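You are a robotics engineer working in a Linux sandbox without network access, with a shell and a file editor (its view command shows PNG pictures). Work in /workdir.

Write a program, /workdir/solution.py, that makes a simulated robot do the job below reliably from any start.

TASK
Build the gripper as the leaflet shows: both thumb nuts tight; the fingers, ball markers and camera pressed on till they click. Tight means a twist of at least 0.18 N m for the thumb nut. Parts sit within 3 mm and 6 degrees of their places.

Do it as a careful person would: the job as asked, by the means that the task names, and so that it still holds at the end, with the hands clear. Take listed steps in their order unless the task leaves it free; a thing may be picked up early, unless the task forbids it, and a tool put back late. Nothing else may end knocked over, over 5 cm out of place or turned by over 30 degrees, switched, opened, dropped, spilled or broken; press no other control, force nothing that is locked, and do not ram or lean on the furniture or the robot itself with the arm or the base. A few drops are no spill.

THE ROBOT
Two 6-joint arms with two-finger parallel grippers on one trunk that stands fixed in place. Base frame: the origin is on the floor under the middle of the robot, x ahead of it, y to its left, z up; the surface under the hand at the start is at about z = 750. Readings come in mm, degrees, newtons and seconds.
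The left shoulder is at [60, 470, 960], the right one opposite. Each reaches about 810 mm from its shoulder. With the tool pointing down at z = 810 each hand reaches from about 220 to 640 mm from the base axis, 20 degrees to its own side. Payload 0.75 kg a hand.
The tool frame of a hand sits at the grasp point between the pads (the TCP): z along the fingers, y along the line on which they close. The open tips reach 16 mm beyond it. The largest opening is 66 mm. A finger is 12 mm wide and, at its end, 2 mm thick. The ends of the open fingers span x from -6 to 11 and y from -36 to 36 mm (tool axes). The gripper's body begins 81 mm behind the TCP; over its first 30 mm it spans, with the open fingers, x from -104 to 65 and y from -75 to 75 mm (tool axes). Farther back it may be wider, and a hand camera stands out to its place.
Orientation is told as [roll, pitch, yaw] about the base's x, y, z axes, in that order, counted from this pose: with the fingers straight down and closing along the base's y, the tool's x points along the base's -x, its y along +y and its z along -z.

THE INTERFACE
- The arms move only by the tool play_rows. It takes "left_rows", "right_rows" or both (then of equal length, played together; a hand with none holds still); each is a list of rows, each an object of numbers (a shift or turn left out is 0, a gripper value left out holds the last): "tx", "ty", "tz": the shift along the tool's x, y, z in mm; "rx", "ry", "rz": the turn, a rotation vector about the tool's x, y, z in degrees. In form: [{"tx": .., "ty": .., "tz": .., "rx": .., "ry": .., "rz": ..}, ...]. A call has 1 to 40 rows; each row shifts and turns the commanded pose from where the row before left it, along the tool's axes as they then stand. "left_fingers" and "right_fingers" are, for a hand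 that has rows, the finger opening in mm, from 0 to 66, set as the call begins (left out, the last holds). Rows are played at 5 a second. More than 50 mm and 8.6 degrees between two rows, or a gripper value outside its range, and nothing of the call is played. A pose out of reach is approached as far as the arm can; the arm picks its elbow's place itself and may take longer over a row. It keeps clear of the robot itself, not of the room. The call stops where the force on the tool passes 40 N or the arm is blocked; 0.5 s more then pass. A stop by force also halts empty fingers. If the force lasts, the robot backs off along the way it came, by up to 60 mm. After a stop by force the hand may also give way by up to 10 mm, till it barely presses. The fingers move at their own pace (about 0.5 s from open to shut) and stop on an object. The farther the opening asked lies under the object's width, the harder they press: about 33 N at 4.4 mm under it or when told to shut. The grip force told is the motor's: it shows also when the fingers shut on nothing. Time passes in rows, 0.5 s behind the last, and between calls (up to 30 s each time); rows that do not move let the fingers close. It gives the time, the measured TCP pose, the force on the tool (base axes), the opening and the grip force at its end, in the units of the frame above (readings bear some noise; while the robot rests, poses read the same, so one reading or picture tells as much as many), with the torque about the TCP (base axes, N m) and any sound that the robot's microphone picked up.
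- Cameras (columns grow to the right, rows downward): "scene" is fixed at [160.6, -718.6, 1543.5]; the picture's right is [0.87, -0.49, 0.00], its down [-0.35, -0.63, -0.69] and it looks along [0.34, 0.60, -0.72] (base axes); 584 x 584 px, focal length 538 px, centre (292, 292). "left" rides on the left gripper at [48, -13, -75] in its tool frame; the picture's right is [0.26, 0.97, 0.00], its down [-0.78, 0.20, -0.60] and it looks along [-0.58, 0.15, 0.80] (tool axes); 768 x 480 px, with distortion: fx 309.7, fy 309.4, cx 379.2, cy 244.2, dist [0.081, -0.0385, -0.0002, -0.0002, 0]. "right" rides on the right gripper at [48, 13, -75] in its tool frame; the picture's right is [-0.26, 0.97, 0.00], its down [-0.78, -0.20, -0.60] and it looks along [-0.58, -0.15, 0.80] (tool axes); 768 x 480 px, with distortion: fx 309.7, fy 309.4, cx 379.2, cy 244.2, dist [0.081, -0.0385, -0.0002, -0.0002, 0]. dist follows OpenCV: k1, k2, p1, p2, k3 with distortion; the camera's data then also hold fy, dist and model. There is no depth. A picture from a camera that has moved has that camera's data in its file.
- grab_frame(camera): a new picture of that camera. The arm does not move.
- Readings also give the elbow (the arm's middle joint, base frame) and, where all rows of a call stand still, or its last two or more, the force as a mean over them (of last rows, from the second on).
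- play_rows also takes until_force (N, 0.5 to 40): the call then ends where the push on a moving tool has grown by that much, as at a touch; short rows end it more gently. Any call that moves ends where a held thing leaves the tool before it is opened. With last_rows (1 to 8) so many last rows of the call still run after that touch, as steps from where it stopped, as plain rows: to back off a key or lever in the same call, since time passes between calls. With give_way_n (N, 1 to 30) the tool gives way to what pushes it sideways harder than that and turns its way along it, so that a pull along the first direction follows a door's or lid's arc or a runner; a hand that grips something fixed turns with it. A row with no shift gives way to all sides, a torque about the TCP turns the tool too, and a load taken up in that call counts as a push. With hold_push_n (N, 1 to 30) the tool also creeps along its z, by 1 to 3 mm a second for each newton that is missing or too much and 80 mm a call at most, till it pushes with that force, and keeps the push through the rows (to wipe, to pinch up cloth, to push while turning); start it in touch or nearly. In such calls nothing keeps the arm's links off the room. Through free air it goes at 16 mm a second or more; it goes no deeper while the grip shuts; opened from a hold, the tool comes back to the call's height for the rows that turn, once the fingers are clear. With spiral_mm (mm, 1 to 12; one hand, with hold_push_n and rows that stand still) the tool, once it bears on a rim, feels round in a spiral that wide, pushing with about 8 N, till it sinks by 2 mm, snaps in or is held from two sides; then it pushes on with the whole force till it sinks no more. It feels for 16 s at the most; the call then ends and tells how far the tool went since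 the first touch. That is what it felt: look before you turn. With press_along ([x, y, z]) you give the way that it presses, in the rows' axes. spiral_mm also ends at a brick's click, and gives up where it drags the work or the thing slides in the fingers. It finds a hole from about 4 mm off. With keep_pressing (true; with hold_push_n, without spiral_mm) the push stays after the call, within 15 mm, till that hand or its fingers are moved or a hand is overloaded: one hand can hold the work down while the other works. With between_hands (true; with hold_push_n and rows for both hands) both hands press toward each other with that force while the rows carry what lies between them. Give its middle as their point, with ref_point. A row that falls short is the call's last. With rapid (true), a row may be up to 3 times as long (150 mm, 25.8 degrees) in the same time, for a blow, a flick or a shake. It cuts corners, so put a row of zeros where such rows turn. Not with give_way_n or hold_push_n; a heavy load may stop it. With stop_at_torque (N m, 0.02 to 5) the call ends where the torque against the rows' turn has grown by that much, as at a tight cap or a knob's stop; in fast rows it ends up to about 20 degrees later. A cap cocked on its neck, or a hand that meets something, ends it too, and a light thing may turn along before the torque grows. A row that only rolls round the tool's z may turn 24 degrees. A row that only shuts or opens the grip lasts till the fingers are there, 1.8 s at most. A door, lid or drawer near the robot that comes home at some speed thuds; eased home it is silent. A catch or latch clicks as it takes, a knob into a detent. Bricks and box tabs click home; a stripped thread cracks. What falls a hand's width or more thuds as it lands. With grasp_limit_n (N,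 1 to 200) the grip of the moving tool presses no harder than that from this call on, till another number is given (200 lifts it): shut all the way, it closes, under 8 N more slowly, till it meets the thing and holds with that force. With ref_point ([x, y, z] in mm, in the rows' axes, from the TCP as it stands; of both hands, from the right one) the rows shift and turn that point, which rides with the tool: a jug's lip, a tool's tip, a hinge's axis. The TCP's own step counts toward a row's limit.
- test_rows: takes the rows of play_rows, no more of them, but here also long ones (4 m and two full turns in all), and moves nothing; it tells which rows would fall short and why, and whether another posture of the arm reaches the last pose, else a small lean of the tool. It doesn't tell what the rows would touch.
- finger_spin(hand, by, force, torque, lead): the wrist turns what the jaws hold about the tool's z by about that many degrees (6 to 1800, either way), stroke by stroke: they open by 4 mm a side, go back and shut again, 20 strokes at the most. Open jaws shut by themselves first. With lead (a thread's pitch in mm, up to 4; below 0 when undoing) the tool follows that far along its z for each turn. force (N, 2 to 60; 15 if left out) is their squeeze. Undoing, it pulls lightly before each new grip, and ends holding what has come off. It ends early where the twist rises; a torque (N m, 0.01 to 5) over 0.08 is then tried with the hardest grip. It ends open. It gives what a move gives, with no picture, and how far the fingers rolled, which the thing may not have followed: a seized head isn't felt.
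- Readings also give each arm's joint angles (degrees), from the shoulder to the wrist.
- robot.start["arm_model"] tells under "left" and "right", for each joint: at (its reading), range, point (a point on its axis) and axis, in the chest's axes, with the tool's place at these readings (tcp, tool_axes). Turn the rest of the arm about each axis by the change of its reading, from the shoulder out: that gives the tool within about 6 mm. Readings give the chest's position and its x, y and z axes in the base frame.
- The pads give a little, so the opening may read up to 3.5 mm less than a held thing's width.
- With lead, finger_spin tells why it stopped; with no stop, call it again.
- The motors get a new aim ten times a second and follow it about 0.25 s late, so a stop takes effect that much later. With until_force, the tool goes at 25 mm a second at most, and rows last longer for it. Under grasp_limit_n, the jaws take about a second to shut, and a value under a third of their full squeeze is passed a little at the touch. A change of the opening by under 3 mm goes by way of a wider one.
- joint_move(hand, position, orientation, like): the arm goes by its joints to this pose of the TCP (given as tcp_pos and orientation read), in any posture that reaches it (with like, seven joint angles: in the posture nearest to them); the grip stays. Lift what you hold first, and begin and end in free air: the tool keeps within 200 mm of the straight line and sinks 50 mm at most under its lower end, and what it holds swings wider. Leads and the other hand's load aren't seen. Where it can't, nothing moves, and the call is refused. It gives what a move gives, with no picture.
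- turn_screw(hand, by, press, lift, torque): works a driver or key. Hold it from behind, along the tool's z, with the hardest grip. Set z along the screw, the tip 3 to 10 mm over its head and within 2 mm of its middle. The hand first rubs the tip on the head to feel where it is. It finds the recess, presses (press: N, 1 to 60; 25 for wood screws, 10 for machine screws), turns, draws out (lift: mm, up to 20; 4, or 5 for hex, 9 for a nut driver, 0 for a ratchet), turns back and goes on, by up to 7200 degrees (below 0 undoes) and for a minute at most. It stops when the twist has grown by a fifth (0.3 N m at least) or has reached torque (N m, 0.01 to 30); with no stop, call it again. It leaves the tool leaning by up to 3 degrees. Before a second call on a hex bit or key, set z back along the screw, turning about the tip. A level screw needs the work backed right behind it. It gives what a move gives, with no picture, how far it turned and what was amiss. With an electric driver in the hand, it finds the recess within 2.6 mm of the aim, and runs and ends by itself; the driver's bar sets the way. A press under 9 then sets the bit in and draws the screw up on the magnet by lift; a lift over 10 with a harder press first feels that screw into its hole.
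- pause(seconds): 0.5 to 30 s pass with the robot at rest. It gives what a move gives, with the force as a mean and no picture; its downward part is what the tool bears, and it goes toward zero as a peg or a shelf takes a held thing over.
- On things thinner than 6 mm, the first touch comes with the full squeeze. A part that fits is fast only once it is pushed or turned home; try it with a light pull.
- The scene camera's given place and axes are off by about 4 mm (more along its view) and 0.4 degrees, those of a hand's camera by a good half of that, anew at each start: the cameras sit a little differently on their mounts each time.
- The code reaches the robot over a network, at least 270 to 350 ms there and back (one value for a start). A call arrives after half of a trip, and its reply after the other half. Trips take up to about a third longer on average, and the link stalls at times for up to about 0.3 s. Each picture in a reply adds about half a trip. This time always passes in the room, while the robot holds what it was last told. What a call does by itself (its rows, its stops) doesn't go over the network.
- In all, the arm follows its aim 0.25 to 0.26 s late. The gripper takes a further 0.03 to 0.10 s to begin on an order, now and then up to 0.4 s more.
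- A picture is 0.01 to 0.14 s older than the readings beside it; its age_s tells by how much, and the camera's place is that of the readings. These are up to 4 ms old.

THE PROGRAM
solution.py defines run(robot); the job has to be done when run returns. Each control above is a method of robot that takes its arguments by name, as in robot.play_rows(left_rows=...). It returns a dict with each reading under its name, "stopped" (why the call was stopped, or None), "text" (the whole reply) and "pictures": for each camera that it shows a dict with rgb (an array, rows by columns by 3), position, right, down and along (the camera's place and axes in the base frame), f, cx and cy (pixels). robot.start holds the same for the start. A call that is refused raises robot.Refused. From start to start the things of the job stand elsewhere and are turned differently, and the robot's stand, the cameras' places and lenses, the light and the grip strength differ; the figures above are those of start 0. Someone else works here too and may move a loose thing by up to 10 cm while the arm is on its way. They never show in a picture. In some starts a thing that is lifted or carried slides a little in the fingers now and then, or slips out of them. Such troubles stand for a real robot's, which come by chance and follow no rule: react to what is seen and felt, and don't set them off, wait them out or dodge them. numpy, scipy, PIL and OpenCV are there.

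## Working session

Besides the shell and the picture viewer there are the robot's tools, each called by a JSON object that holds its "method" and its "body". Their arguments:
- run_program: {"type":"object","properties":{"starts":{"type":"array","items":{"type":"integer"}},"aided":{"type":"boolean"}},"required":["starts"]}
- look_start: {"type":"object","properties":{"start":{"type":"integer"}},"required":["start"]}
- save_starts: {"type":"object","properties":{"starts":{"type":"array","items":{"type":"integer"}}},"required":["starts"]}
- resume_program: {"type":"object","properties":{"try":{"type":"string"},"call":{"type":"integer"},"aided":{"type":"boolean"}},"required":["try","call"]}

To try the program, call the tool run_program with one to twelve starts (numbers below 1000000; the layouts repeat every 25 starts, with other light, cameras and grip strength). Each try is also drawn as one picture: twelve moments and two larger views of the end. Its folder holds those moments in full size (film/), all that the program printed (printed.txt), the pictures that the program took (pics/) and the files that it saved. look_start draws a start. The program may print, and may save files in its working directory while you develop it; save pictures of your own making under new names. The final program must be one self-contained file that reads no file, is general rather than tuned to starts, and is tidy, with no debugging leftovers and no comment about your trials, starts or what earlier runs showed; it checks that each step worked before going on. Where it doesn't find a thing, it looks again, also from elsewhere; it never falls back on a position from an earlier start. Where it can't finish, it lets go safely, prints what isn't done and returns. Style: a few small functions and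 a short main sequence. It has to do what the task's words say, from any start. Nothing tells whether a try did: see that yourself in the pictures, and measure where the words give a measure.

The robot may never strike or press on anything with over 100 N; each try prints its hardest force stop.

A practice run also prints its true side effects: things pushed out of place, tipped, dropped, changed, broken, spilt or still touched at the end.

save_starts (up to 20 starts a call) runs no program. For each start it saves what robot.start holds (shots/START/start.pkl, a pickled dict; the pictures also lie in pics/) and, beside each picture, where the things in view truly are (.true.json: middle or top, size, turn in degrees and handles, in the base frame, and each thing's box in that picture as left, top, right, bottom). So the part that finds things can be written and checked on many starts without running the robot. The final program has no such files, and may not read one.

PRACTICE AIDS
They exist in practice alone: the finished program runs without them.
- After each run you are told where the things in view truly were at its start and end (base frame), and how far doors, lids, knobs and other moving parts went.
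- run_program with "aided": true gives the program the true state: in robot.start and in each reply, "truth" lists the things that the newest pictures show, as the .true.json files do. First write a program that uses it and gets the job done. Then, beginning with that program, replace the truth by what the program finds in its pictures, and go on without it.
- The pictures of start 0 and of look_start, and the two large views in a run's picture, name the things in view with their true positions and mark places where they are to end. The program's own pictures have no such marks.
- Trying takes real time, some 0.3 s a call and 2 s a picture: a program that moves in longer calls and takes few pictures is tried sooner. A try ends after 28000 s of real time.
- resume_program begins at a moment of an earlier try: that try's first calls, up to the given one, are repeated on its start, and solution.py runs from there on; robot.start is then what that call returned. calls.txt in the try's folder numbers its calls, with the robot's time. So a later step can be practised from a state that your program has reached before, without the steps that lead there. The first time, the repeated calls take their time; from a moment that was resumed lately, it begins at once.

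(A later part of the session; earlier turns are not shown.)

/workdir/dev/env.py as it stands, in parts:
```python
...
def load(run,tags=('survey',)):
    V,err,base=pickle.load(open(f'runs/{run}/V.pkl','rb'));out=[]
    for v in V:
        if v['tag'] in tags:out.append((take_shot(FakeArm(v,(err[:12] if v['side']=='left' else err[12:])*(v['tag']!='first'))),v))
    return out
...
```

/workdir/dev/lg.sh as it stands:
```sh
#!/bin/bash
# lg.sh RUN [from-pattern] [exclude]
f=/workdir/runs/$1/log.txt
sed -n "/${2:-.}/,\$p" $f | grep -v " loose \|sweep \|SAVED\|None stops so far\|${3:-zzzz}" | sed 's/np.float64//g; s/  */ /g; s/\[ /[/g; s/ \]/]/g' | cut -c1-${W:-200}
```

```bash
cd /workdir; for s in 3 4 5; do echo "#### $s"; W=130 dev/lg.sh 024_start$s "===== 7" "creep\| base \| load \|line \|refit\|File\|\^" | sed '/===== 9/q' | sed 's/> play_rows stopped in row \([0-9]*\) ([a-z]* hand): the \([a-z]* [a-z]*\).*/>\1 \2/; s/plans.*/plans/' ; done
```

```text
#### 3
553|1488 ===== 7 thumb nut wall 1737
556|1502 plans
565|1523 at grasp [1.44 -0.38 1.11 0.36 0.43 0.07] gap 24.2 25
572|1540 put [1.7 -1.83 -1.76 -0.07 -0.19 0.28]
574|1544 plans
582|1565 at grasp [1.7 1.2 0.89 -0.09 0.45 -0.46] gap 23.8 25
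593|1586 at [0.32 0.87 6.8 0.15 -0.34 0.37]
594|1590 stroke True 235 [-1.41 0.09 26.54] 23.8 [-0.11, 0.26, 0.15]
598|1602 stroke True 520 [-0.13 0.69 27.19] 24.4 [-0.09, 0.18, 0.14]
602|1613 stroke True 804 [-0.09 0.67 26.25] 23.8 [-0.06, 0.27, 0.07]
606|1624 stroke True 1088 [-0.18 1.08 25.43] 24.4 [0.11, 0.14, 0.1]
610|1635 stroke True 1372 [-0.39 0.47 24.6] 23.8 [0.1, 0.14, 0.05]
614|1647 stroke True 1656 [0.42 1.37 23.88] 24.4 [-0.06, 0.16, 0.12]
619|1663 stroke True 1941 [-0.7 0.63 23.09] 23.8 [-0.05, 0.13, 0.14]
623|1678 >26 torque grew
623|1678 stroke False 2133 [-1.01 1.63 22.76] 24.5 [-0.03, -0.05, -0.07]
631|1688 tighten [0. 0.01 0.03 0.03 0.09 0.03 0.08 0.08 0.05] 0.14
635|1703 >21 held thing
635|1703 stroke False 2272 [7.08 4.09 24.43] 0.0 [-0.08, 0.07, -0.14]
643|1714 tighten [0. -0.01 0.04 0.01 0.01 -0.02 0.07 0.03 0.05] 0.14
648|1724 TROUBLE thumb nut it does not get tight
652|1740 plans
663|1775 at grasp [1.71 -2.22 -0.63 0.32 0.22 -0.31] gap 24.2 25
664|1778 >4 torque grew
664|1778 stroke False 21 [0.85 6.27 25.36] 22.9 [-0.16, 0.11, 0.01]
672|1788 tighten [0. 0.01 0.04 0.09 0.12 0.2 0.06 0.45 0.61] 0.15
676|1794 seat thumb nut 0.8 [-0.38 0.05 0.5 -0.34 0.23 -0.02] TRUE [0.8 0.4 0.5] yaw 0 tilt 0
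676|1794 ===== 8 thumb nut wall 2224
676|1794 plans
684|1815 at grasp [0.75 1.63 -0.04 -0.08 0.2 -0.03] gap 24.4 25
690|1831 put [-2.98 1.18 -2.41 0.14 0.43 0.04]
692|1835 plans
699|1852 at grasp [1.79 1.05 1. -0.31 0.23 0.18] gap 23.8 25
705|1868 put [-0.53 -0.54 -1.79 -0.4 -0.06 0.21]
707|1872 plans
714|1889 at grasp [1.66 0.72 1.6 0.04 0.47 -0.43] gap 24.2 25
719|1903 Traceback (most recent call last):
 try:persist(b,s.kind.name,guarded(lambda _:build(b,s.kind)))
 if action(attempt):
 try:return f(attempt)
 try:persist(b,s.kind.name,guarded(lambda _:build(b,s.kind)))
 put_down(bench, arm, plan.goal)
 if not arm.play([end - back - 2 * FRICTION * sense] * 2 + [end - back * part for part in np.linspace(0.8, 0, 6)]):
 self.note(self.robot.play_rows(**{self.side + "_rows": rows[first:first + 40]}, **options))
 if CLOCK[0]>CAP[0]:CAP[0]=1e9;raise TimeoutError('cap')
TimeoutError: cap

723|1916 END rss 291 cpu 149 wall 2354
#### 4
339|886 ===== 7 thumb nut wall 1049
339|886 plans
348|911 at grasp [0.58 1.82 0.49 -0.12 -0.14 0.09] gap 23.9 25
360|934 at [-0.73 0.96 7.44 0.27 -0.02 0.13]
361|938 stroke True 234 [-1.66 0.22 26.55] 23.8 [-0.26, 0.19, 0.14]
365|949 stroke True 518 [-0.19 0.73 27.05] 24.3 [-0.12, 0.08, 0.12]
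369|960 stroke True 801 [-0.55 0.5 26.23] 23.8 [-0.23, 0.1, 0.13]
373|971 stroke True 1085 [-0.83 0.56 24.92] 24.5 [-0.16, 0.14, 0.1]
377|982 stroke True 1369 [-1.01 0.26 24.64] 23.8 [-0.17, 0.29, 0.08]
381|993 stroke True 1653 [-1.48 -0.37 23.22] 24.5 [-0.06, 0.15, 0.16]
386|1008 stroke True 1937 [-1.07 -0.09 22.67] 23.9 [-0.33, 0.08, 0.2]
390|1024 stroke True 2221 [-3.65 -2.53 22.16] 23.6 [-0.15, 0.14, 0.35]
394|1035 >17 held thing
394|1035 stroke False 2333 [4.21 7.7 22.] 0.0 [-0.08, 0.15, -0.14]
402|1045 tighten [0. -0.14 -0.08 -0.1 -0.09 -0.09 -0.08 -0.07 -0.09] 0.25
407|1054 TROUBLE thumb nut it does not get tight
411|1071 plans
420|1102 at grasp [1. 0.3 0.22 0.07 0.05 -0.48] gap 23.8 25
422|1106 >13 held thing
422|1106 stroke False 107 [10.7 -0.9 22.42] 0.0 [0.08, 0.03, -0.16]
430|1116 tighten [0. -0.01 0.03 0.03 0.03 0.06 0.03 0.04 0.01] 0.15
435|1126 TROUBLE thumb nut it does not get tight
439|1143 plans
447|1169 at grasp [2.18 0.68 0.41 0.23 0.13 -0.04] gap 23.8 25
448|1170 >4 torque grew
448|1170 stroke False 6 [-0.28 2.03 21.75] 23.9 [0.08, 0.0, -0.36]
453|1177 tighten [0. 0.23 0.27 0.23 0.27 0.29] 0.15
457|1182 seat thumb nut 0.83 [-0.06 1.01 0.92 -0.21 0.11 -0.] TRUE [0.6 0.1 0.5] yaw 0 tilt 0
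457|1182 ===== 8 thumb nut wall 1471
457|1182 plans
467|1207 at grasp [-2.32 0.17 0.31 -0.15 -0.36 -0.1] gap 24.1 25
474|1226 put [0.26 -0.1 -0.43 0.62 0.09 -0.15]
476|1230 plans
483|1242 at grasp [0.41 0.55 -0.56 0.02 0.04 -0.01] gap 23.9 25
489|1258 put [-1.03 -0.69 -0.74 -0.11 0.26 -0.12]
491|1262 plans
499|1280 at grasp [1.02 0.57 0.7 0.11 0.21 0.14] gap 24.1 25
505|1296 put [-0.14 -0.41 -0.7 -0.01 0.02 -0.01]
507|1300 plans
515|1319 at grasp [-1.09 0.79 -0.62 -0.1 -0.08 -0.2] gap 24.1 25
522|1337 put [-0.39 1.33 -0.61 0.26 -0.19 0.38]
524|1342 plans
532|1360 at grasp [1.56 0.78 0.71 -0.07 0.14 0.42] gap 24.1 25
538|1376 put [0.12 0.24 -0.61 0.24 0.01 0.11]
540|1380 plans
548|1399 at grasp [1.65 0.66 0.78 0.05 0.26 0.25] gap 23.8 25
554|1415 put [-0.03 -0.32 -0.7 -0.05 -0.2 0.08]
556|1418 plans
563|1435 at grasp [-0.17 0.54 -0.33 0.03 -0.28 0.05] gap 24.3 25
569|1450 put [-0.21 0.12 -0.59 0.08 -0.1 0.27]
571|1454 SKIPPED 8
571|1454 ===== 9 finger wall 1767
#### 5
506|1280 ===== 7 thumb nut wall 1599
506|1280 plans
515|1307 at grasp [1.36 -0.08 0.83 -0.01 0.18 -0.12] gap 23.8 25
527|1328 at [0.19 -0.2 5.61 0.35 0.06 0.18]
528|1333 stroke True 236 [-0.62 -0.5 24.68] 23.8 [0.13, -0.21, 0.07]
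532|1344 stroke True 520 [0.46 0.01 25.76] 24.3 [0.12, -0.29, 0.13]
536|1355 stroke True 803 [-0.02 -0.34 24.57] 23.8 [0.01, -0.14, 0.1]
540|1366 stroke True 1087 [-0.3 -0.38 23.65] 24.3 [0.2, -0.13, 0.07]
544|1378 stroke True 1371 [0.41 0.22 23.12] 24.1 [0.1, -0.17, 0.13]
549|1392 stroke True 1655 [0.49 0.16 22.] 24.1 [0.01, -0.13, 0.16]
553|1408 stroke True 1939 [0.46 0.26 21.38] 24.3 [-0.16, 0.0, 0.16]
557|1426 stroke True 2224 [-2.62 -2.56 20.34] 23.6 [-0.13, 0.05, 0.32]
561|1440 >19 held thing
561|1440 stroke False 2352 [6.94 2.88 21.07] 0.0 [0.07, -0.12, -0.05]
569|1450 tighten [0. -0.18 -0.22 -0.14 -0.13 -0.26 -0.19 -0.26 -0.2] 0.25
574|1460 TROUBLE thumb nut it does not get tight
578|1476 plans
587|1504 at grasp [-0.05 -0.42 -0.09 -0.03 0.11 -0.22] gap 24.3 25
588|1506 >4 torque grew
588|1506 stroke False 13 [0.11 -0.46 24.72] 23.9 [-0.08, 0.14, -0.23]
590|1508 tighten [0. 0.27 0.34] 0.15
594|1514 seat thumb nut 0.84 [0.27 0.3 0.33 -0.07 0.25 0.01] TRUE [0.1 0.3 0.5] yaw 0 tilt 0
594|1514 ===== 8 thumb nut wall 1962
594|1514 plans
603|1535 at grasp [0.45 -0.16 0.66 0.01 0.12 0.1] gap 24.1 25
610|1554 put [-0.38 0.5 -0.76 0.11 -0.04 0.07]
612|1558 plans
620|1576 at grasp [1.65 0.18 1.05 0.2 0.26 -0.61] gap 24.1 25
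635|1606 at [0.4 0.08 6.94 0.39 0.11 -0.07]
636|1611 stroke True 229 [0.15 -5.73 29.51] 22.8 [0.32, -0.28, 0.1]
640|1623 stroke True 513 [0.19 -4.53 31.61] 23.8 [0.01, -0.09, 0.1]
644|1634 stroke True 797 [0.95 -3.37 30.47] 23.8 [0.02, -0.14, 0.11]
648|1644 stroke True 1082 [1.78 -2.76 28.53] 24.3 [0.05, -0.31, 0.15]
652|1656 stroke True 1366 [1.34 -3.17 30.01] 23.8 [0.12, -0.09, 0.08]
656|1664 >4 held thing
656|1664 stroke False 1378 [-0.05 1.6 32.51] 0.0 [0.09, -0.03, -0.1]
664|1674 tighten [0. 0.05 -0.03 -0.01 0. 0.03 0.01 0.04 0.05] 0.08
669|1683 TROUBLE thumb nut it does not get tight
673|1700 plans
675|1708 TROUBLE thumb nut it lies otherwise than it seemed
675|1708 plans
683|1728 at grasp [3.78 -2.13 -0.78 0.27 0.04 -0.9] gap 23.2 25
683|1728 stroke True 0 [-0.48 3.29 28.77] 23.2 [-0.12, -0.02, 0.04]
687|1741 stroke True 284 [-0.37 1.03 28.89] 23.8 [-0.31, 0.09, 0.12]
691|1753 >14 torque grew
691|1753 stroke False 520 [0.31 0.41 28.4] 24.3 [0.15, 0.06, -0.12]
699|1763 tighten [0. 0.03 0.05 0.01 -0.03 -0.03 -0.03 0.02 0.04] 0.12
704|1773 TROUBLE thumb nut it does not get tight
707|1778 plans
716|1804 at grasp [3.59 1.07 0.13 0.05 0.02 -0.11] gap 23.0 25
717|1806 stroke True 69 [3.97 3.01 23.49] 23.0 [-0.16, -0.04, 0.08]
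722|1819 stroke True 352 [5.28 5.49 23.09] 23.0 [0.03, 0.01, 0.68]
726|1830 >11 held thing
726|1830 stroke False 426 [-4.11 -8.22 23.71] 0.0 [0.15, 0.04, -0.1]
734|1841 tighten [0. -0.21 -0.14 -0.18 -0.17 -0.16 -0.17 -0.16 -0.22] 0.25
739|1850 TROUBLE thumb nut it does not get tight
742|1854 plans
751|1882 at grasp [3.82 -0.42 0.59 0.08 0.04 -0.5] gap 23.0 25
752|1883 >4 held thing
752|1883 stroke False 39 [4.68 11.93 26.43] 0.0 [0.08, 0.09, -0.06]
760|1894 tighten [0. -0.05 -0.06 -0.03 -0.06 -0.05 -0.05 -0.03 -0.08] 0.15
763|1900 Traceback (most recent call last):
 try:persist(b,s.kind.name,guarded(lambda _:build(b,s.kind)))
 if action(attempt):
 try:return f(attempt)
 try:persist(b,s.kind.name,guarded(lambda _:build(b,s.kind)))
 home = insert(bench, arm, step, place)
 return screw_down(arm, seat)
 arm.set_fingers(0)
 self.play([self.command] * 3, opening)
 self.note(self.robot.play_rows(**{self.side + "_rows": rows[first:first + 40]}, **options))
 if CLOCK[0]>CAP[0]:CAP[0]=1e9;raise TimeoutError('cap')
TimeoutError: cap

766|1911 END rss 317 cpu 162 wall 2539
```

```bash
cd /workdir; cat > dev/nl.sh <<'E'
#!/bin/bash
W=130 /workdir/dev/lg.sh $1 "===== 7" "creep\| base \| load \|line \|refit\|File\|\^\|plans\|at grasp\| put \|^ " | sed '/===== 9/q' | sed 's/> play_rows stopped in row \([0-9]*\) ([a-z]* hand): the \([a-z]* [a-z]*\).*/>\1 \2/; s/^[0-9]*|//; s/stroke //; s/TROUBLE thumb nut/TR/' | awk '{printf "%s; ", $0} /=====|TR |seat/{print ""}'
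E
chmod +x dev/nl.sh; for s in 6 8 10 13; do echo "#### $s"; dev/nl.sh 024_start$s; echo; done
```

```text
#### 6
924 ===== 7 thumb nut wall 1132; 
955 >7 held thing; 955 TR it slipped out of the jaws; 
1016 at [1.16 -0.19 3.46 0.6 0.1 0.07]; 1020 True 233 [0.88 -1.47 23.01] 24.5 [-0.08, -0.04, 0.14]; 1032 TR it does not get tight; 
1093 at [0.61 6.79 20.06 7.11 0.31 1.41]; 1099 bear 2.5 2.5 [0.42 4.97 19.45 0.06 0.07 -0.5] [-2.5, -6.9, 4.9] False; 1099 at [-0.68 4.79 20.18 0.53 -0.57 -0.34]; 1105 bear 2.5 4 [0.23 4.13 20.13 0.19 0.01 0.3] [-3.1, -9.3, 10.8] False; 1105 at [-0.82 -0.01 16.54 -0.92 -0.02 0.61]; 1130 >8 force on; 1130 at [-1.2 2.51 15.46 -0.08 0.64 -0.08]; 1136 bear 2.5 2.5 [-4.39 -6.86 16.03 0.21 1.06 0.28] [-4.0, -10.6, 15.9] False; 1136 at [-3.69 -8.35 16.08 0.78 1.24 0.12]; 1142 bear 2.5 4 [-3.92 -8.52 16. -0.2 0.39 0.59] [-4.2, -11.4, 18.0] False; 1142 at [-4.48 -7.3 16.2 -1.12 0.03 0.73]; 1169 at [-1.16 -11.68 11.71 -1.05 0.16 0.4]; 1175 bear 2.5 2.5 [-0.81 -11.53 11.67 -0.34 0.02 0.8] [-13.9, -4.0, 18.3] False; 1175 at [-0.9 -11.49 11.88 -0.44 -0.01 0.7]; 1181 bear 2.5 4 [-0.91 -11.49 11.61 -0.51 -0.46 1.03] [-14.4, -5.0, 20.6] False; 1181 at [-0.89 -11.41 11.84 -0.62 -0.45 1.]; 1200 at [-0.01 -0.67 11.52 -0.42 0.35 0.37]; 1206 bear 2.5 2.5 [-0.79 -0.98 11.57 0.2 0.2 0.46] [-5.0, -9.2, 17.7] False; 1206 at [-0.75 -0.99 11.38 0.23 0.25 0.47]; 1212 bear 2.5 4 [-2.27 -1.05 11.06 0.21 0.52 0.43] [-4.7, -9.8, 19.7] False; 1212 at [-2.02 -1.12 11.49 0.25 0.42 0.42]; 1231 at [-1.36 -0.29 11.22 -0.14 0.8 -0.16]; 1237 bear 2.5 2.5 [-1.79 -0.25 11.3 0.4 0.28 0.11] [-9.1, -10.8, 21.2] False; 1237 at [-1.71 -0.27 11.36 0.46 0.24 0.22]; 1243 bear 2.5 4 [-2.71 -0.02 11.35 0.45 0.42 -0.17] [-7.2, -7.3, 20.9] False; 1243 at [-2.97 0.08 11.2 0.47 0.51 -0.19]; 1245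 TR it does not go in; 
1264 > play_rows None right hand out of reach, approached as far as the arm can: row 1 (row 1: joint 2 at its end (1 is at the; 1264 > play_rows None right hand out of reach, approached as far as the arm can: row 1 (row 1: joint 2 at its end (1 is at the; 1268 > play_rows None right hand out of reach, approached as far as the arm can: row 3 (row 3: joint 2 at its end (1 is at the; 1314 at [0.47 0.54 5.59 -0.16 0.06 0.64]; 1319 True 228 [0.18 0.08 25.22] 23.9 [-0.15, 0.13, 0.09]; 1330 True 511 [0.08 -0.12 24.81] 24.5 [0.01, 0.0, 0.12]; 1341 True 796 [-0.15 -0.67 24.61] 23.9 [0.02, 0.05, 0.08]; 1352 True 1079 [0.15 -0.07 23.92] 23.9 [-0.02, -0.05, 0.13]; 1363 True 1363 [-0.77 -1.01 23.01] 24.5 [0.0, 0.08, 0.14]; 1376 True 1647 [-0.45 -0.78 22.31] 23.9 [-0.12, -0.06, 0.18]; 1392 True 1931 [-0.5 -1.07 21.21] 24.5 [-0.17, 0.17, 0.12]; 1408 True 2215 [-2.97 -4.15 20.59] 23.6 [-0.08, 0.06, 0.31]; 1420 >16 held thing; 1420 False 2326 [2.84 6.23 20.62] 0.0 [0.0, 0.08, -0.13]; 1430 tighten [0. -0.14 -0.15 -0.15 -0.12 -0.17 -0.07 -0.13 -0.13] 0.25; 1440 TR it does not get tight; 
1492 >13 held thing; 1492 False 89 [11.65 2.31 23.53] 0.0 [-0.04, 0.09, -0.12]; 1503 tighten [0. -0.08 -0.09 0.02 -0.01 0.02 0.01 -0.03 0.02] 0.15; 1512 TR it does not get tight; 
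1600 >17 held thing; 1600 False 111 [13.67 -2.46 23.51] 0.0 [0.09, 0.06, -0.14]; 1610 tighten [0. -0.02 -0.03 0.01 -0.05 -0.01 0. 0.01 -0.06] 0.15; 1621 TR it does not get tight; 
1674 >13 held thing; 1674 False 85 [5.43 -2.49 23.62] 0.0 [0.03, 0.09, -0.13]; 1684 tighten [0. 0. 0. -0.01 0. 0.06 0.03 0.02 0.02] 0.15; 1694 TR it does not get tight; 
1694 SKIPPED 7; 1694 ===== 8 thumb nut wall 2384; 
1769 >4 torque grew; 1769 False 4 [1.06 2.71 23.37] 23.9 [0.08, -0.06, -0.22]; 1780 tighten [0. 0.13 0.18 -0.03 0.03 0.04 0.02 0.09 0.08] 0.15; 1788 >4 torque grew; 1788 False 12 [4.91 -4.34 24.8] 23.9 [0.07, -0.09, -0.2]; 1798 tighten [0. 0.13 0.15 0.17 0.14 0.16 0.06 0.07 0.03] 0.15; 1805 >6 held thing; 1805 False 36 [4.71 -13.31 26.37] 0.0 [-0.05, 0.08, -0.11]; 1816 tighten [0. 0.05 -0.07 -0.02 -0.06 0. -0.01 -0.07 0.] 0.15; 1824 TR it does not get tight; 
1867 >4 torque grew; 1867 False 8 [1.15 3.13 22.41] 23.2 [0.11, 0.04, -0.21]; 1877 tighten [0. 0.09 0.09 0.08 0.04 0.14 0.05 0. 0.33] 0.15; 1886 >8 torque grew; 1886 False 47 [0.37 -3.96 24.08] 23.9 [-0.06, 0.06, -0.24]; 1896 tighten [0. 0.16 0.22 0.11 0.07 -0.03 0.08 -0.02 0.07] 0.15; 1901 Traceback (most recent call last):; TimeoutError: cap; ; 1906 >5 held thing; 1906 travel stopped clock: 1905.9; left_tcp_pos: [249.3, 569.3, 1074.0]; left_orientation: [0.3, 1.0, 1.6]; left_force: [0.8, 1.6, 0.8]; left_ft_torque: [-0.1, 0.06, -0.09]; left_finger_gap: 63.5; left_finger_force: 0.0; left_joint angles: [-27.0, -26.9, 0.0, 113.2, -0.7, 94.5, -25.5]; left_elbow: [-13.9, 432.1, 1254.1]; right_ [-73.11 512.2 184.89 -1.91 1.73 159.4]; 1915 END rss 295 cpu 120 wall 2616; 
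#### 8
1150 ===== 7 thumb nut wall 1436; 
1196 at [-0.23 -0.69 6.96 0.56 0.17 -0.04]; 1201 True 236 [1.49 0.57 32.78] 24.0 [-0.01, -0.16, 0.21]; 1209 >1 held thing; 1209 False 236 [2.18 1.73 36.99] 0.0 [0.05, -0.07, 0.02]; 1220 tighten [0. -0.13 -0.12 -0.02 -0.11 -0.05 -0.05 -0.13 -0.04] 0.21; 1229 TR it does not get tight; 
1275 True 54 [-0.35 0.94 26.73] 24.7 [0.01, -0.08, 0.12]; 1288 True 338 [-1.73 0.74 26.77] 24.0 [0.0, -0.03, 0.08]; 1298 True 622 [-1.09 1.2 25.94] 24.7 [-0.1, -0.11, 0.11]; 1310 True 906 [-1.86 0.53 24.78] 24.0 [0.1, -0.17, 0.07]; 1321 True 1190 [-2.04 0.45 24.48] 24.5 [-0.02, -0.13, 0.2]; 1333 True 1475 [-1.97 0.7 23.58] 24.1 [0.19, -0.15, 0.1]; 1352 True 1759 [-3.37 0.14 23.12] 24.5 [0.15, -0.22, 0.11]; 1370 True 2043 [1.1 7.57 22.31] 11.4 [0.19, 0.06, 0.19]; 1382 TR it does not get tight; 
1901 Traceback (most recent call last):; TimeoutError: cap; ; 1906 > play_rows None right hand out of reach, approached as far as the arm can: row 10 (row 10: joint 5 at its end (1 is at t; 1906 travel stopped clock: 1906.0; left_tcp_pos: [247.6, 558.4, 1085.4]; left_orientation: [-1.0, -1.1, 0.9]; left_force: [2.9, 1.2, 3.9]; left_ft_torque: [0.02, 0.1, -0.02]; left_finger_gap: 63.6; left_finger_force: 0.1; left_joint angles: [-26.6, -28.9, 0.0, 112.5, 1.3, 95.9, -25.6]; left_elbow: [-23.1, 428.9, 1251.0]; right_ [80.72 -57.91 -175.86 1.95 -4.57 -37.95]; 1906 jump refused; 1910 END rss 302 cpu 144 wall 2390; 
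#### 10
790 ===== 7 thumb nut wall 962; 
826 at [0.22 0.22 7.5 0.48 -0.16 0.11]; 830 True 237 [-4.37 -4.27 27.58] 21.8 [-0.13, 0.49, 0.09]; 842 True 521 [0.19 -4.23 26.86] 23.8 [-0.16, -0.08, 0.21]; 854 True 804 [0.34 -4.38 26.89] 23.8 [-0.08, 0.11, 0.13]; 866 True 1088 [1.05 -4.26 26.11] 24.4 [-0.06, 0.21, 0.12]; 877 True 1372 [1.67 -3.98 25.64] 23.8 [0.06, -0.03, 0.18]; 889 True 1656 [1.44 -4.17 24.84] 24.4 [-0.13, 0.26, 0.11]; 904 True 1940 [0.62 -4.75 23.83] 23.8 [-0.06, 0.25, 0.09]; 921 >32 torque grew; 921 False 2165 [1.24 -3.58 23.36] 24.4 [0.09, -0.09, -0.12]; 931 tighten [0. 0.01 -0.04 -0.01 -0.03 0. -0.01 0.02 -0.02] 0.09; 943 >11 torque grew; 943 False 2234 [2.43 -1.12 25.71] 23.8 [-0.11, -0.05, -0.24]; 953 tighten [0. 0.13 0.12 0.13 0.13 0.16 0.19 0.16 0.2] 0.09; 960 >4 held thing; 960 False 2250 [-4.1 6.21 27.6] 0.0 [0.1, -0.06, -0.11]; 970 tighten [0. 0.01 0.03 0.04 0.03 0.03 0.05 0.02 0.07] 0.09; 979 TR it does not get tight; 
1010 TR it lies otherwise than it seemed; 
1060 >10 force on; 1060 at [0.26 4.95 20.67 2.4 0.3 0.73]; 1066 bear 2.5 2.5 [-0.77 3.12 21.07 0.36 0.3 -0.56] [-5.1, -11.1, 12.6] False; 1066 at [-0.36 2.34 20.55 1.43 0.39 -0.48]; 1072 bear 2.5 4 [-0.02 1.91 20.51 0.16 -0.14 -0.49] [-5.4, -11.7, 15.1] False; 1072 at [0.03 1.67 20.11 0.46 -0.24 -0.59]; 1097 >9 force on; 1097 at [-3. 8.37 15.94 0.07 1.17 -1.1]; 1103 bear 2.5 2.5 [-2.59 6.59 15.82 0.57 0.44 -0.84] [-3.8, -6.8, 12.1] False; 1103 at [-2.34 6.46 15.58 0.64 0.49 -0.85]; 1109 bear 2.5 4 [-2.47 6.5 15.48 0.64 0.5 -0.75] [-6.1, -8.6, 17.9] False; 1109 at [-2.39 6.51 15.72 0.81 0.34 -0.67]; 1134 >4 force on; 1134 at [0.18 6.2 15.1 -0.06 0.14 -0.19]; 1141 bear 2.5 2.5 [-0.66 6.39 14.79 0.5 0.49 -0.62] [-3.4, -19.7, 17.2] False; 1141 at [0.23 6.4 15.24 0.67 0.51 -0.64]; 1147 bear 2.5 4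 [0.23 6.51 14.59 0.25 0.21 -0.92] [-4.8, -22.0, 20.3] False; 1147 at [0.38 6.26 15.07 0.52 0.2 -0.83]; 1155 >5 force on; 1170 >13 force on; 1170 at [-9.89 -0.82 28.69 -0.28 3.13 0.13]; 1177 bear 2.5 2.5 [0.02 -8.3 28.03 0.02 0.69 0.78] [-0.3, -3.6, 14.5] False; 1177 at [0.47 -8.24 27.8 0.21 0.67 1.06]; 1183 bear 2.5 4 [0.73 -8.77 27.77 -0.28 0.34 0.28] [-0.9, -7.4, 19.6] False; 1183 at [0.83 -8.79 27.9 -0.25 0.25 0.2]; 1189 >8 force on; 1192 >5 force on; 1194 >5 force on; 1197 >6 force on; 1202 >12 force on; 1202 at [2.99 -12.09 27.05 -0.7 0.71 0.85]; 1208 bear 2.5 2.5 [2.87 -12.2 26.92 -0.28 0.29 0.88] [-4.6, -7.8, 16.1] False; 1208 at [2.93 -11.99 27.04 -0.37 0.27 1.02]; 1214 bear 2.5 4 [2.82 -12.01 27.09 -0.36 -0.05 0.75] [-4.5, -9.7, 21.5] False; 1214 at [2.77 -11.99 27.14 -0.34 -0.1 0.74]; 1216 TR it does not go in; 
1234 travel stopped clock: 1233.6; left_tcp_pos: [236.3, 558.3, 1082.3]; left_orientation: [1.9, 0.1, -1.8]; left_force: [-0.5, 0.1, -0.4]; left_ft_torque: [0.02, 0.02, -0.01]; left_finger_gap: 63.5; left_finger_force: 0.1; left_joint angles: [-24.9, -31.0, 0.0, 114.5, -1.8, 95.8, -26.9]; left_elbow: [-34.0, 426.0, 1248.0]; rig [7.75 -20.51 12.23 2.56 -0.87 -1.12]; 1244 >6 force on; 1300 >4 force on; 1300 at [-0.69 0.42 17.42 0.73 0.01 0.06]; 1306 bear 2.5 2.5 [-1.54 0.28 17.51 0.23 0.61 -0.2] [-5.9, -15.5, 17.5] False; 1306 at [-1.1 -0.04 17.45 0.28 0.55 -0.12]; 1312 bear 2.5 4 [-1.18 -0.06 17.53 0.17 0.76 -0.05] [-7.1, -17.8, 20.8] False; 1312 at [-1.2 -0.19 17.33 -0.07 0.7 -0.1]; 1321 >8 force on; 1336 at [0.37 3.99 15.85 0.93 0.5 0.08]; 1342 bear 2.5 2.5 [0.35 2.7 15.48 0. 0.31 -0.3] [-1.7, -9.9, 13.2] False; 1342 at [-0.09 2.96 15.71 0.43 0.28 -0.33]; 1348 bear 2.5 4 [-0.04 1.44 16.11 0.11 0.19 -0.11] [-3.2, -10.3, 17.4] False; 1348 at [0.09 1.75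 16.23 0.31 0.21 -0.11]; 1356 >6 force on; 1370 >9 force on; 1370 at [-0.85 0.56 16.92 -0.26 0.79 0.14]; 1377 bear 2.5 2.5 [-0.89 0.66 16.7 0.59 0.35 -0.01] [-5.8, -10.6, 13.9] False; 1377 at [-0.76 0.62 17.03 0.61 0.2 -0.04]; 1383 bear 2.5 4 [-0.35 0.47 16.65 0.19 0.01 -0.12] [-6.0, -12.3, 17.5] False; 1383 at [-0.27 0.43 16.46 0.12 0.04 -0.11]; 1391 >8 force on; 1406 >10 force on; 1406 at [-3.05 2.91 17.43 -0.04 1.16 -0.03]; 1412 bear 2.5 2.5 [-1.2 -0.84 17.14 0.17 0.24 0.29] [-0.8, -6.8, 12.3] False; 1412 at [-0.64 -0.82 17.21 0.31 0.12 0.22]; 1418 bear 2.5 4 [0.29 -2.42 16.77 0.01 0.11 0.11] [-4.1, -12.8, 17.5] False; 1418 at [0.19 -2.47 17. -0. 0.07 0.11]; 1426 >8 force on; 1441 >9 force on; 1441 at [0.28 -5.74 17.46 -0.87 0.43 0.44]; 1447 bear 2.5 2.5 [0.48 -5.08 17.33 -0.25 0.42 0.74] [-12.4, -10.5, 16.0] False; 1447 at [0.59 -5.95 17.14 0.01 0.45 0.69]; 1454 bear 2.5 4 [0.6 -5.2 17.08 -0.45 0.3 1.32] [-13.2, -12.4, 20.2] False; 1454 at [0.35 -4.86 17.1 -0.8 0.22 1.3]; 1455 TR it does not go in; 
1532 >8 force on; 1532 at [-1.84 0.08 15.67 -0.1 0.51 0.14]; 1538 bear 2.5 2.5 [-0.71 -1.49 15.74 0.34 0.18 0.06] [-4.2, -9.0, 9.1] False; 1538 at [-0.39 -2.19 15.64 0.87 0.34 0.55]; 1544 bear 2.5 4 [-0.77 -2.76 15.53 -0.19 -0.14 0.4] [-5.8, -11.4, 15.2] False; 1544 at [-0.75 -2.54 15.58 0.17 -0.18 -0.11]; 1570 >5 force on; 1570 at [0.27 -0.38 15.34 0.32 0.02 -0.23]; 1576 bear 2.5 2.5 [-0.63 3.58 13.91 0.2 0.25 -0.27] [-13.8, -15.3, 13.9] False; 1576 at [-0.31 2.55 14.61 0.34 0.36 -0.32]; 1582 bear 2.5 4 [-10.45 15.69 8.96 0.76 1.77 -1.28] [-4.9, -6.2, 4.0] False; 1582 at [-9.85 9.27 15.3 -32.34 3.16 0.35]; 1642 base? 0.15 [262.69 -62. 750.91 0.05 0.11 85.3]; 1656 base? 0.13 [265.12 -4.58 750.67 0.5 0.7 -97.85]; 1669 base? 0.11 [247.11 81.59 750.35 -0.57 0.55 -178.46]; 1669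 base? 0.06 [501.05 235.07 750.85 -0.19 0.32 -174.12]; 1682 base? 0.05 [122.42 167.76 750.96 -0.01 0.11 -29.7]; 1701 base? 0.06 [146.05 -143.57 751.45 0.11 -0.14 -106.96]; 1716 base? 0.29 [277.76 -27.51 749.93 -0.59 0.27 -103.53]; 1730 base? 0.15 [148.25 -224.36 750.98 -0.29 0.16 -90.54]; 1730 base? 0.15 [220.63 -20.68 751.51 0.23 -0.26 -91.44]; 1744 base? 0.16 [158.99 217.11 751.17 -0.06 0.15 -90.76]; 1744 base? 0.12 [225.2 -7.26 751.43 0.09 0.03 -80.59]; 1757 base? 0.06 [454.33 370.81 750.88 0.19 0.16 5.41]; 1757 base? 0.03 [159.3 242.38 751.11 -0.15 0.04 23.21]; 1772 base? 0.09 [161.29 269.98 751.25 0.06 0.31 -91.21]; 1772 base? 0.08 [309.53 59.55 750.58 -0.06 0.12 -11.46]; 1790 base? 0.11 [255.19 -79.13 750.58 -0.07 0.03 163.55]; 1790 base? 0.06 [156.17 -316.86 750.61 0.2 0.03 -91.45]; 1805 base? 0.05 [151.36 -228.29 750.94 0.04 -0.11 -100.73]; 1817 base? 0.16 [275.67 17.52 752.11 -0.11 -0.27 74.3]; 1831 base? 0.11 [272.05 -6.71 750.91 0.25 0.11 -95.86]; 1843 base? 0.1 [259.69 76.48 751.24 -0.16 -0.41 167.42]; 1843 base? 0.07 [514.67 232.34 750.94 0.19 0.15 -168.65]; 1857 base? 0.05 [171.34 130.76 751.13 0.16 -0.06 106.87]; 1875 base? 0.07 [136.78 -128.8 750.82 0.07 0.06 -89.68]; 1875 base? 0.06 [298.51 -25.7 750.71 0.48 0.36 -108.72]; 1890 base? 0.1 [309.75 -71.81 750.61 -0.35 -0.41 -94.48]; 1902 Traceback (most recent call last):; TimeoutError: cap; ; 1904 travel stopped clock: 1904.0; left_tcp_pos: [187.6, 29.4, 988.2]; left_orientation: [1.5, 2.3, -108.9]; left_force: [-2.6, 11.9, -3.8]; left_ft_torque: [-0.1, 0.06, -0.06]; left_finger_gap: 63.5; left_finger_force: 0.0; left_joint angles: [74.9, 21.2, 0.0, 74.7, -2.6, 85.2, -33.8]; left_elbow: [102.9, 312.1, 1218.1]; right [63.43 -534.37 92.98 -0.93 0.19 106.35]; 1913 END rss 259 cpu 153 wall 3007; 
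#### 13
1020 ===== 7 thumb nut wall 1224; 
1078 at [-0.8 1.67 8.13 0.21 -0.26 -0.12]; 1084 bear 2.5 2.5 [1.02 -0.61 7.42 0. -0.24 -0.21] [-6.2, -7.6, -1.6] False; 1084 at [1.15 -1.99 7.19 1.42 0.02 -0.42]; 1090 bear 2.5 4 [0.99 -2.24 6.29 -0.17 -0.29 -0.01] [-6.3, -6.0, 0.5] False; 1090 at [0.38 -1.03 7.05 0.06 -0.55 0.32]; 1094 True 240 [-2.1 -1.31 27.2] 24.0 [0.07, -0.13, 0.08]; 1103 >5 torque grew; 1103 False 305 [0.55 2.53 28.39] 23.8 [-0.08, 0.01, -0.18]; 1114 tighten [0. 0.02 0.13 0.02 0.08 0.14 0.07 0.11 0.04] 0.08; 1125 True 589 [-5.03 0.13 28.98] 23.8 [0.05, 0.13, 0.12]; 1136 TR it does not get tight; 
1194 True 206 [3. -4.53 23.61] 23.2 [-0.14, 0.31, 0.13]; 1206 True 490 [2.89 -1.72 23.3] 23.7 [-0.03, 0.25, 0.09]; 1218 True 774 [3.06 -2.05 22.51] 24.3 [-0.07, 0.3, 0.1]; 1230 True 1059 [3.01 -2.16 21.53] 23.8 [-0.09, 0.35, 0.08]; 1240 True 1342 [2.41 -2.89 20.84] 23.8 [0.02, -0.1, 0.18]; 1258 >33 held thing; 1258 False 1616 [3.85 -15.01 21.77] 0.0 [-0.13, 0.03, -0.06]; 1268 tighten [0. -0.04 -0.08 -0.09 -0.06 -0.01 0. -0.07 -0.05] 0.18; 1279 TR it does not get tight; 
1902 Traceback (most recent call last):; TimeoutError: cap; ; 1904 travel stopped clock: 1904.1; left_tcp_pos: [451.3, 623.9, 910.8]; left_orientation: [0.7, -0.4, -33.2]; left_force: [-8.1, -2.7, 0.1]; left_ft_torque: [0.01, -0.07, -0.08]; left_finger_gap: 63.7; left_finger_force: 0.1; left_joint angles: [-21.4, 16.6, 0.0, 96.9, -0.2, 65.7, -54.6]; left_elbow: [193.0, 522.0, 1230.0]; rig [-195.53 67.77 170.67 0.15 0.43 31.14]; 1910 END rss 294 cpu 170 wall 2278; 
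```

```bash
cd /workdir; ls runs/024_start8 | head -30; sed -n '500,520p' runs/024_start8/calls.txt | cut -c1-250; W=170 dev/lg.sh 024_start8 "===== 7" "zzz" | head -60
```

```text
calls.txt
film
film.png
k
log.txt
pics
printed.txt
solution.py
state_after0.pkl
state_after1.pkl
state_after2.pkl
state_after3.pkl
state_after4.pkl
state_after5.pkl
state_after6.pkl
state_base.pkl
state_survey.pkl
500 1246.1 s grab_frame
501 1255.2 s play_rows
502 1260.9 s play_rows
503 1261.3 s grab_frame
504 1263.4 s play_rows
505 1266.0 s play_rows
506 1268.6 s play_rows
507 1268.9 s grab_frame
508 1271.2 s play_rows
509 1273.0 s play_rows
510 1274.8 s play_rows
511 1276.3 s play_rows
512 1280.3 s play_rows
513 1282.0 s play_rows
514 1287.5 s play_rows
515 1289.0 s play_rows
516 1292.9 s play_rows
517 1294.6 s play_rows
518 1298.5 s play_rows
519 1300.1 s play_rows
520 1304.0 s play_rows
459|1150 ===== 7 thumb nut wall 1436
459|1150 plans [((8.6), None, 'right', -10, 25, 45, [590.0, -161.0, 758.0], np.True_), ((1.9), 7, 'right', 0, 25, 45, [397.0, -312.0, 758.0], np.True_)]
462|1163 refit thumb nut [(0.74)] [3.16 2.14 -1.34 -0.03 0.05 0.25] True off 6
464|1168 creep 2.07 [1.56 -1.37 0.52 0.08 -0.09 0.21]
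465|1171 creep 1.14 [0.88 -0.82 -1.64 -0.11 -0.51 -0.3]
466|1171 refit thumb nut [(0.73)] [0.03 0.77 -0.12 -0.08 0.14 -0.3] True off 6
469|1177 at grasp [0.5 -1.81 -6.34 0.06 0.25 0.51] gap 24.0 25
471|1180 load thumb nut [0.75] [1.78 -0.1 0.46 -0.38 0.88 0.01] gap 24.0
473|1188 load thumb nut [0.8] [0.07 -0.05 -0.13 -0.06 -0.27 0.] gap 24.0
473|1188 base right 0.6 [-0.88 -0.39 0.16 -0.06 0.41 0.07] 2.3
473|1188 line 3.2 [-0.64 2.79 -11.38 -0.53 -0.11 -0.02]
474|1191 creep 2.54 [1.79 1.66 0.05 -0.15 0.12 0.08]
475|1194 creep 0.11 [-0.01 -0.07 0.51 -0.03 -0.16 0.18]
476|1194 load thumb nut [0.83] [0.04 0. -0.04 -0.16 0.21 0.] gap 24.0
476|1194 base right 0.61 [0.22 0.03 -0.57 -0.15 0.18 -0.08] 1.9
476|1194 line 0.16 [-0.19 -0.14 0.1 -0.1 0.11 0.11]
478|1196 load thumb nut [0.81] [-0.32 -0.06 -0.36 -0.05 0.24 -0.] gap 24.0
478|1196 base right 0.6 [-0.11 -0.72 -0.39 -0.39 0.06 0.03] 3.4
478|1196 at [-0.23 -0.69 6.96 0.56 0.17 -0.04]
479|1201 stroke True 236 [1.49 0.57 32.78] 24.0 [-0.01, -0.16, 0.21]
483|1209 > play_rows stopped in row 1 (right hand): the held thing left the tool; the commanded pose is now the measured one stopped in row 1 (right hand): the held thing
483|1209 stroke False 236 [2.18 1.73 36.99] 0.0 [0.05, -0.07, 0.02]
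491|1220 tighten [0. -0.13 -0.12 -0.02 -0.11 -0.05 -0.05 -0.13 -0.04] 0.21
496|1229 TROUBLE thumb nut it does not get tight
500|1246 base left 0.63 [0.15 0.91 0.25 0.23 0.09 -0.01] 1.3
500|1246 plans [((8.6), None, 'right', -10, 25, 45, [590.0, -161.0, 758.0], np.True_), ((1.9), 7, 'right', 0, 25, 45, [297.0, -115.0, 831.0], np.True_)]
503|1261 refit thumb nut [(0.81)] [1.17 0.57 1.28 0.56 0.18 0.27] True off 4
505|1266 creep 1.77 [0.2 -1.72 -0.51 0.41 0.14 0.67]
506|1269 creep 1.01 [0.96 -0.32 -0.93 -0.18 0.01 0.17]
507|1269 refit thumb nut [(0.8)] [-0.69 -0.36 0.05 -0.47 -0.25 -0.85] True off 4
509|1273 at grasp [1.19 -1.22 0.07 0.05 -0.05 0.13] gap 24.7 25
510|1275 stroke True 54 [-0.35 0.94 26.73] 24.7 [0.01, -0.08, 0.12]
514|1288 stroke True 338 [-1.73 0.74 26.77] 24.0 [0.0, -0.03, 0.08]
518|1298 stroke True 622 [-1.09 1.2 25.94] 24.7 [-0.1, -0.11, 0.11]
522|1310 stroke True 906 [-1.86 0.53 24.78] 24.0 [0.1, -0.17, 0.07]
526|1321 stroke True 1190 [-2.04 0.45 24.48] 24.5 [-0.02, -0.13, 0.2]
530|1333 stroke True 1475 [-1.97 0.7 23.58] 24.1 [0.19, -0.15, 0.1]
534|1352 stroke True 1759 [-3.37 0.14 23.12] 24.5 [0.15, -0.22, 0.11]
538|1370 stroke True 2043 [1.1 7.57 22.31] 11.4 [0.19, 0.06, 0.19]
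543|1382 TROUBLE thumb nut it does not get tight
546|1398 base left 0.08 [-0.62 0.16 0.22 -0.01 0.02 -0.97] 2.7
546|1398 base left 0.09 [-0.61 0.61 0.06 0.18 -0.09 -1.95] 5.9
546|1398 base left 0.11 [4.28 10.19 -0.29 -0.02 -0.01 -3.58] 2.8
549|1412 base right 0.13 [-1.28 -0.39 0.02 0.09 -0.08 0.34] 1.2
549|1412 base right 0.16 [-2.26 1.88 0.81 0.04 0.19 -1.78] 7.4
549|1412 base right 0.42 [-6.56 22.18 0.65 -0.14 -0.2 7.05] 13.1
552|1427 base left 0.11 [-0.55 0.59 0.16 0.01 0.03 -0.36] 0.7
552|1427 base left 0.13 [-3.75 2.95 -0.16 -0.18 0.03 -0.68] 6.9
552|1427 base left 0.24 [-18.03 16.54 -0.32 0.07 0.06 1.51] 9.3
555|1442 base right 0.11 [-0.07 -0.36 -0.73 -0.02 -0.07 1.49] 6.2
555|1442 base right 0.11 [-0.28 -0.24 -0.63 -0.06 -0.07 1.94] 5.7
555|1442 base right 0.19 [-11.8 5.88 1.4 -0.05 0.36 6.38] 11.8
712|1901 Traceback (most recent call last):
 File "solution.py", line 2118, in steps
 try:persist(b,s.kind.name,guarded(lambda _:build(b,s.kind)))
 ~~~~~~~^^^^^^^^^^^^^^^^^^^^^^^^^^^^^^^^^^^^^^^^^^^^^^^^^
 File "solution.py", line 2016, in persist
 if action(attempt):
 ~~~~~~^^^^^^^^^
 File "solution.py", line 2105, in g
```

```bash
cd /workdir; cat > dev/bt.py <<'E'
# true base pose (and other named things) whenever it changes
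import sys,glob,pickle
run=sys.argv[1];lo=int(sys.argv[2]);hi=int(sys.argv[3]) if len(sys.argv)>3 else 9999;name=sys.argv[4] if len(sys.argv)>4 else 'gripper base';last=None
for f in sorted(glob.glob(f'/workdir/runs/{run}/k/*.pkl')):
    c=int(f.split('/')[-1][:4])
    if lo<=c<=hi:
        T=pickle.load(open(f,'rb'))['truth'] or []
        now=[tuple(int(v) for v in (*t['centre'],t['yaw'],t.get('tilt') or 0)) for t in T if t['name']==name]
        if now and now!=last:print(c,*now,end='; ');last=now
print()
E
for s in 3 4 5 6 9 10 13 14 18 21; do c=$(grep -a "===== 7" runs/024_start$s/log.txt | cut -d'|' -f1); echo "## $s"; grep -a "held thing left\|TROUBLE thumb nut it does not get" runs/024_start$s/log.txt | cut -d'|' -f1 | tr '\n' ' '; echo; python dev/bt.py 024_start$s $c | cut -c1-700; done; python - <<'E'
import pickle,glob
f=sorted(glob.glob('/workdir/runs/024_start9/k/0520*.pkl'))[0]
print([t for t in pickle.load(open(f,'rb'))['truth'] if t['name'] in('thumb nut','gripper base')])
E
```

```text
## 3
635 648 
553 (304, -27, 789, 90, 0); 652 (300, -13, 789, 86, 0); 676 (299, -15, 789, 85, 0); 
## 4
394 407 422 435 
339 (298, -24, 789, 91, 0); 411 (293, -13, 789, 88, 0); 439 (286, -2, 789, 84, 0); 707 (285, -2, 789, 84, 0); 719 (285, -3, 789, 85, 0); 727 (285, -4, 789, 85, 0); 
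## 5
561 574 656 669 704 726 739 752 
506 (295, -41, 789, -90, 0); 578 (299, -33, 789, -89, 0); 627 (299, -34, 789, -89, 0); 630 (298, -34, 789, -89, 0); 673 (297, -24, 789, -88, 0); 707 (299, -23, 789, -88, 0); 742 (295, -13, 789, -87, 0); 
## 6
107 384 422 579 592 606 619 643 656 672 685 729 742 781 
372 (284, 6, 789, -87, 0); 475 (286, 2, 789, -85, 0); 478 (295, -7, 789, -81, 0); 545 (295, -6, 789, -81, 0); 596 (296, 5, 789, -80, 0); 623 (290, 9, 789, -83, 0); 660 (297, 11, 789, -80, 0); 689 (305, 25, 789, -76, 0); 746 (303, 25, 789, -76, 0); 
## 9
384 486 499 
319 (295, -41, 789, -91, 0); 388 (289, -42, 789, -94, 0); 444 (288, -43, 789, -94, 0); 503 (284, -46, 789, -91, 0); 
## 10
394 407 
324 (296, -24, 789, -87, 0); 411 (292, -25, 789, -90, 0); 451 (293, -25, 789, -90, 0); 467 (292, -25, 789, -90, 0); 483 (286, -19, 789, -94, 0); 573 (286, -18, 789, -94, 0); 613 (283, -20, 789, -95, 0); 621 (284, -20, 789, -95, 0); 678 (285, -20, 789, -95, 0); 682 (285, -19, 789, -95, 0); 691 (282, -20, 789, -97, 0); 694 (272, -21, 789, -102, 0); 
## 13
446 485 498 
395 (303, -26, 789, 92, 0); 450 (324, -21, 789, 103, 0); 502 (320, -120, 789, -93, 0); 
## 14
563 576 
419 (289, -40, 789, 89, 0); 446 (289, -40, 789, 88, 0); 448 (288, -40, 789, 88, 0); 491 (288, -42, 789, 88, 0); 523 (287, -43, 789, 89, 0); 580 (281, -42, 789, 92, 0); 595 (281, -41, 789, 92, 0); 751 (280, -42, 789, 92, 0); 
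## 18
379 392 411 
327 (285, -38, 789, -91, 0); 396 (277, -32, 789, -95, 0); 414 (247, -39, 789, -55, 0); 
## 21
436 449 549 562 
364 (295, -40, 789, 89, 0); 453 (290, -40, 789, 87, 0); 566 (284, -41, 789, 90, 0); 
[{'name': 'gripper base', 'centre': [284.0, -46.0, 789.0], 'size': [210.0, 120.0, 77.0], 'yaw': -91.0, 'tilt': 0, 'foot_top_z': [750.0, 827.0]}, {'name': 'thumb nut', 'centre': [286.0, 29.0, 827.0], 'size': [26.0, 26.0, 14.0], 'yaw': 33.0, 'tilt': 0, 'foot_top_z': [820.0, 834.0]}, {'name': 'thumb nut', 'centre': [282.0, -121.0, 827.0], 'size': [26.0, 26.0, 14.0], 'yaw': 157.0, 'tilt': 0, 'foot_top_z': [820.0, 834.0]}]
```

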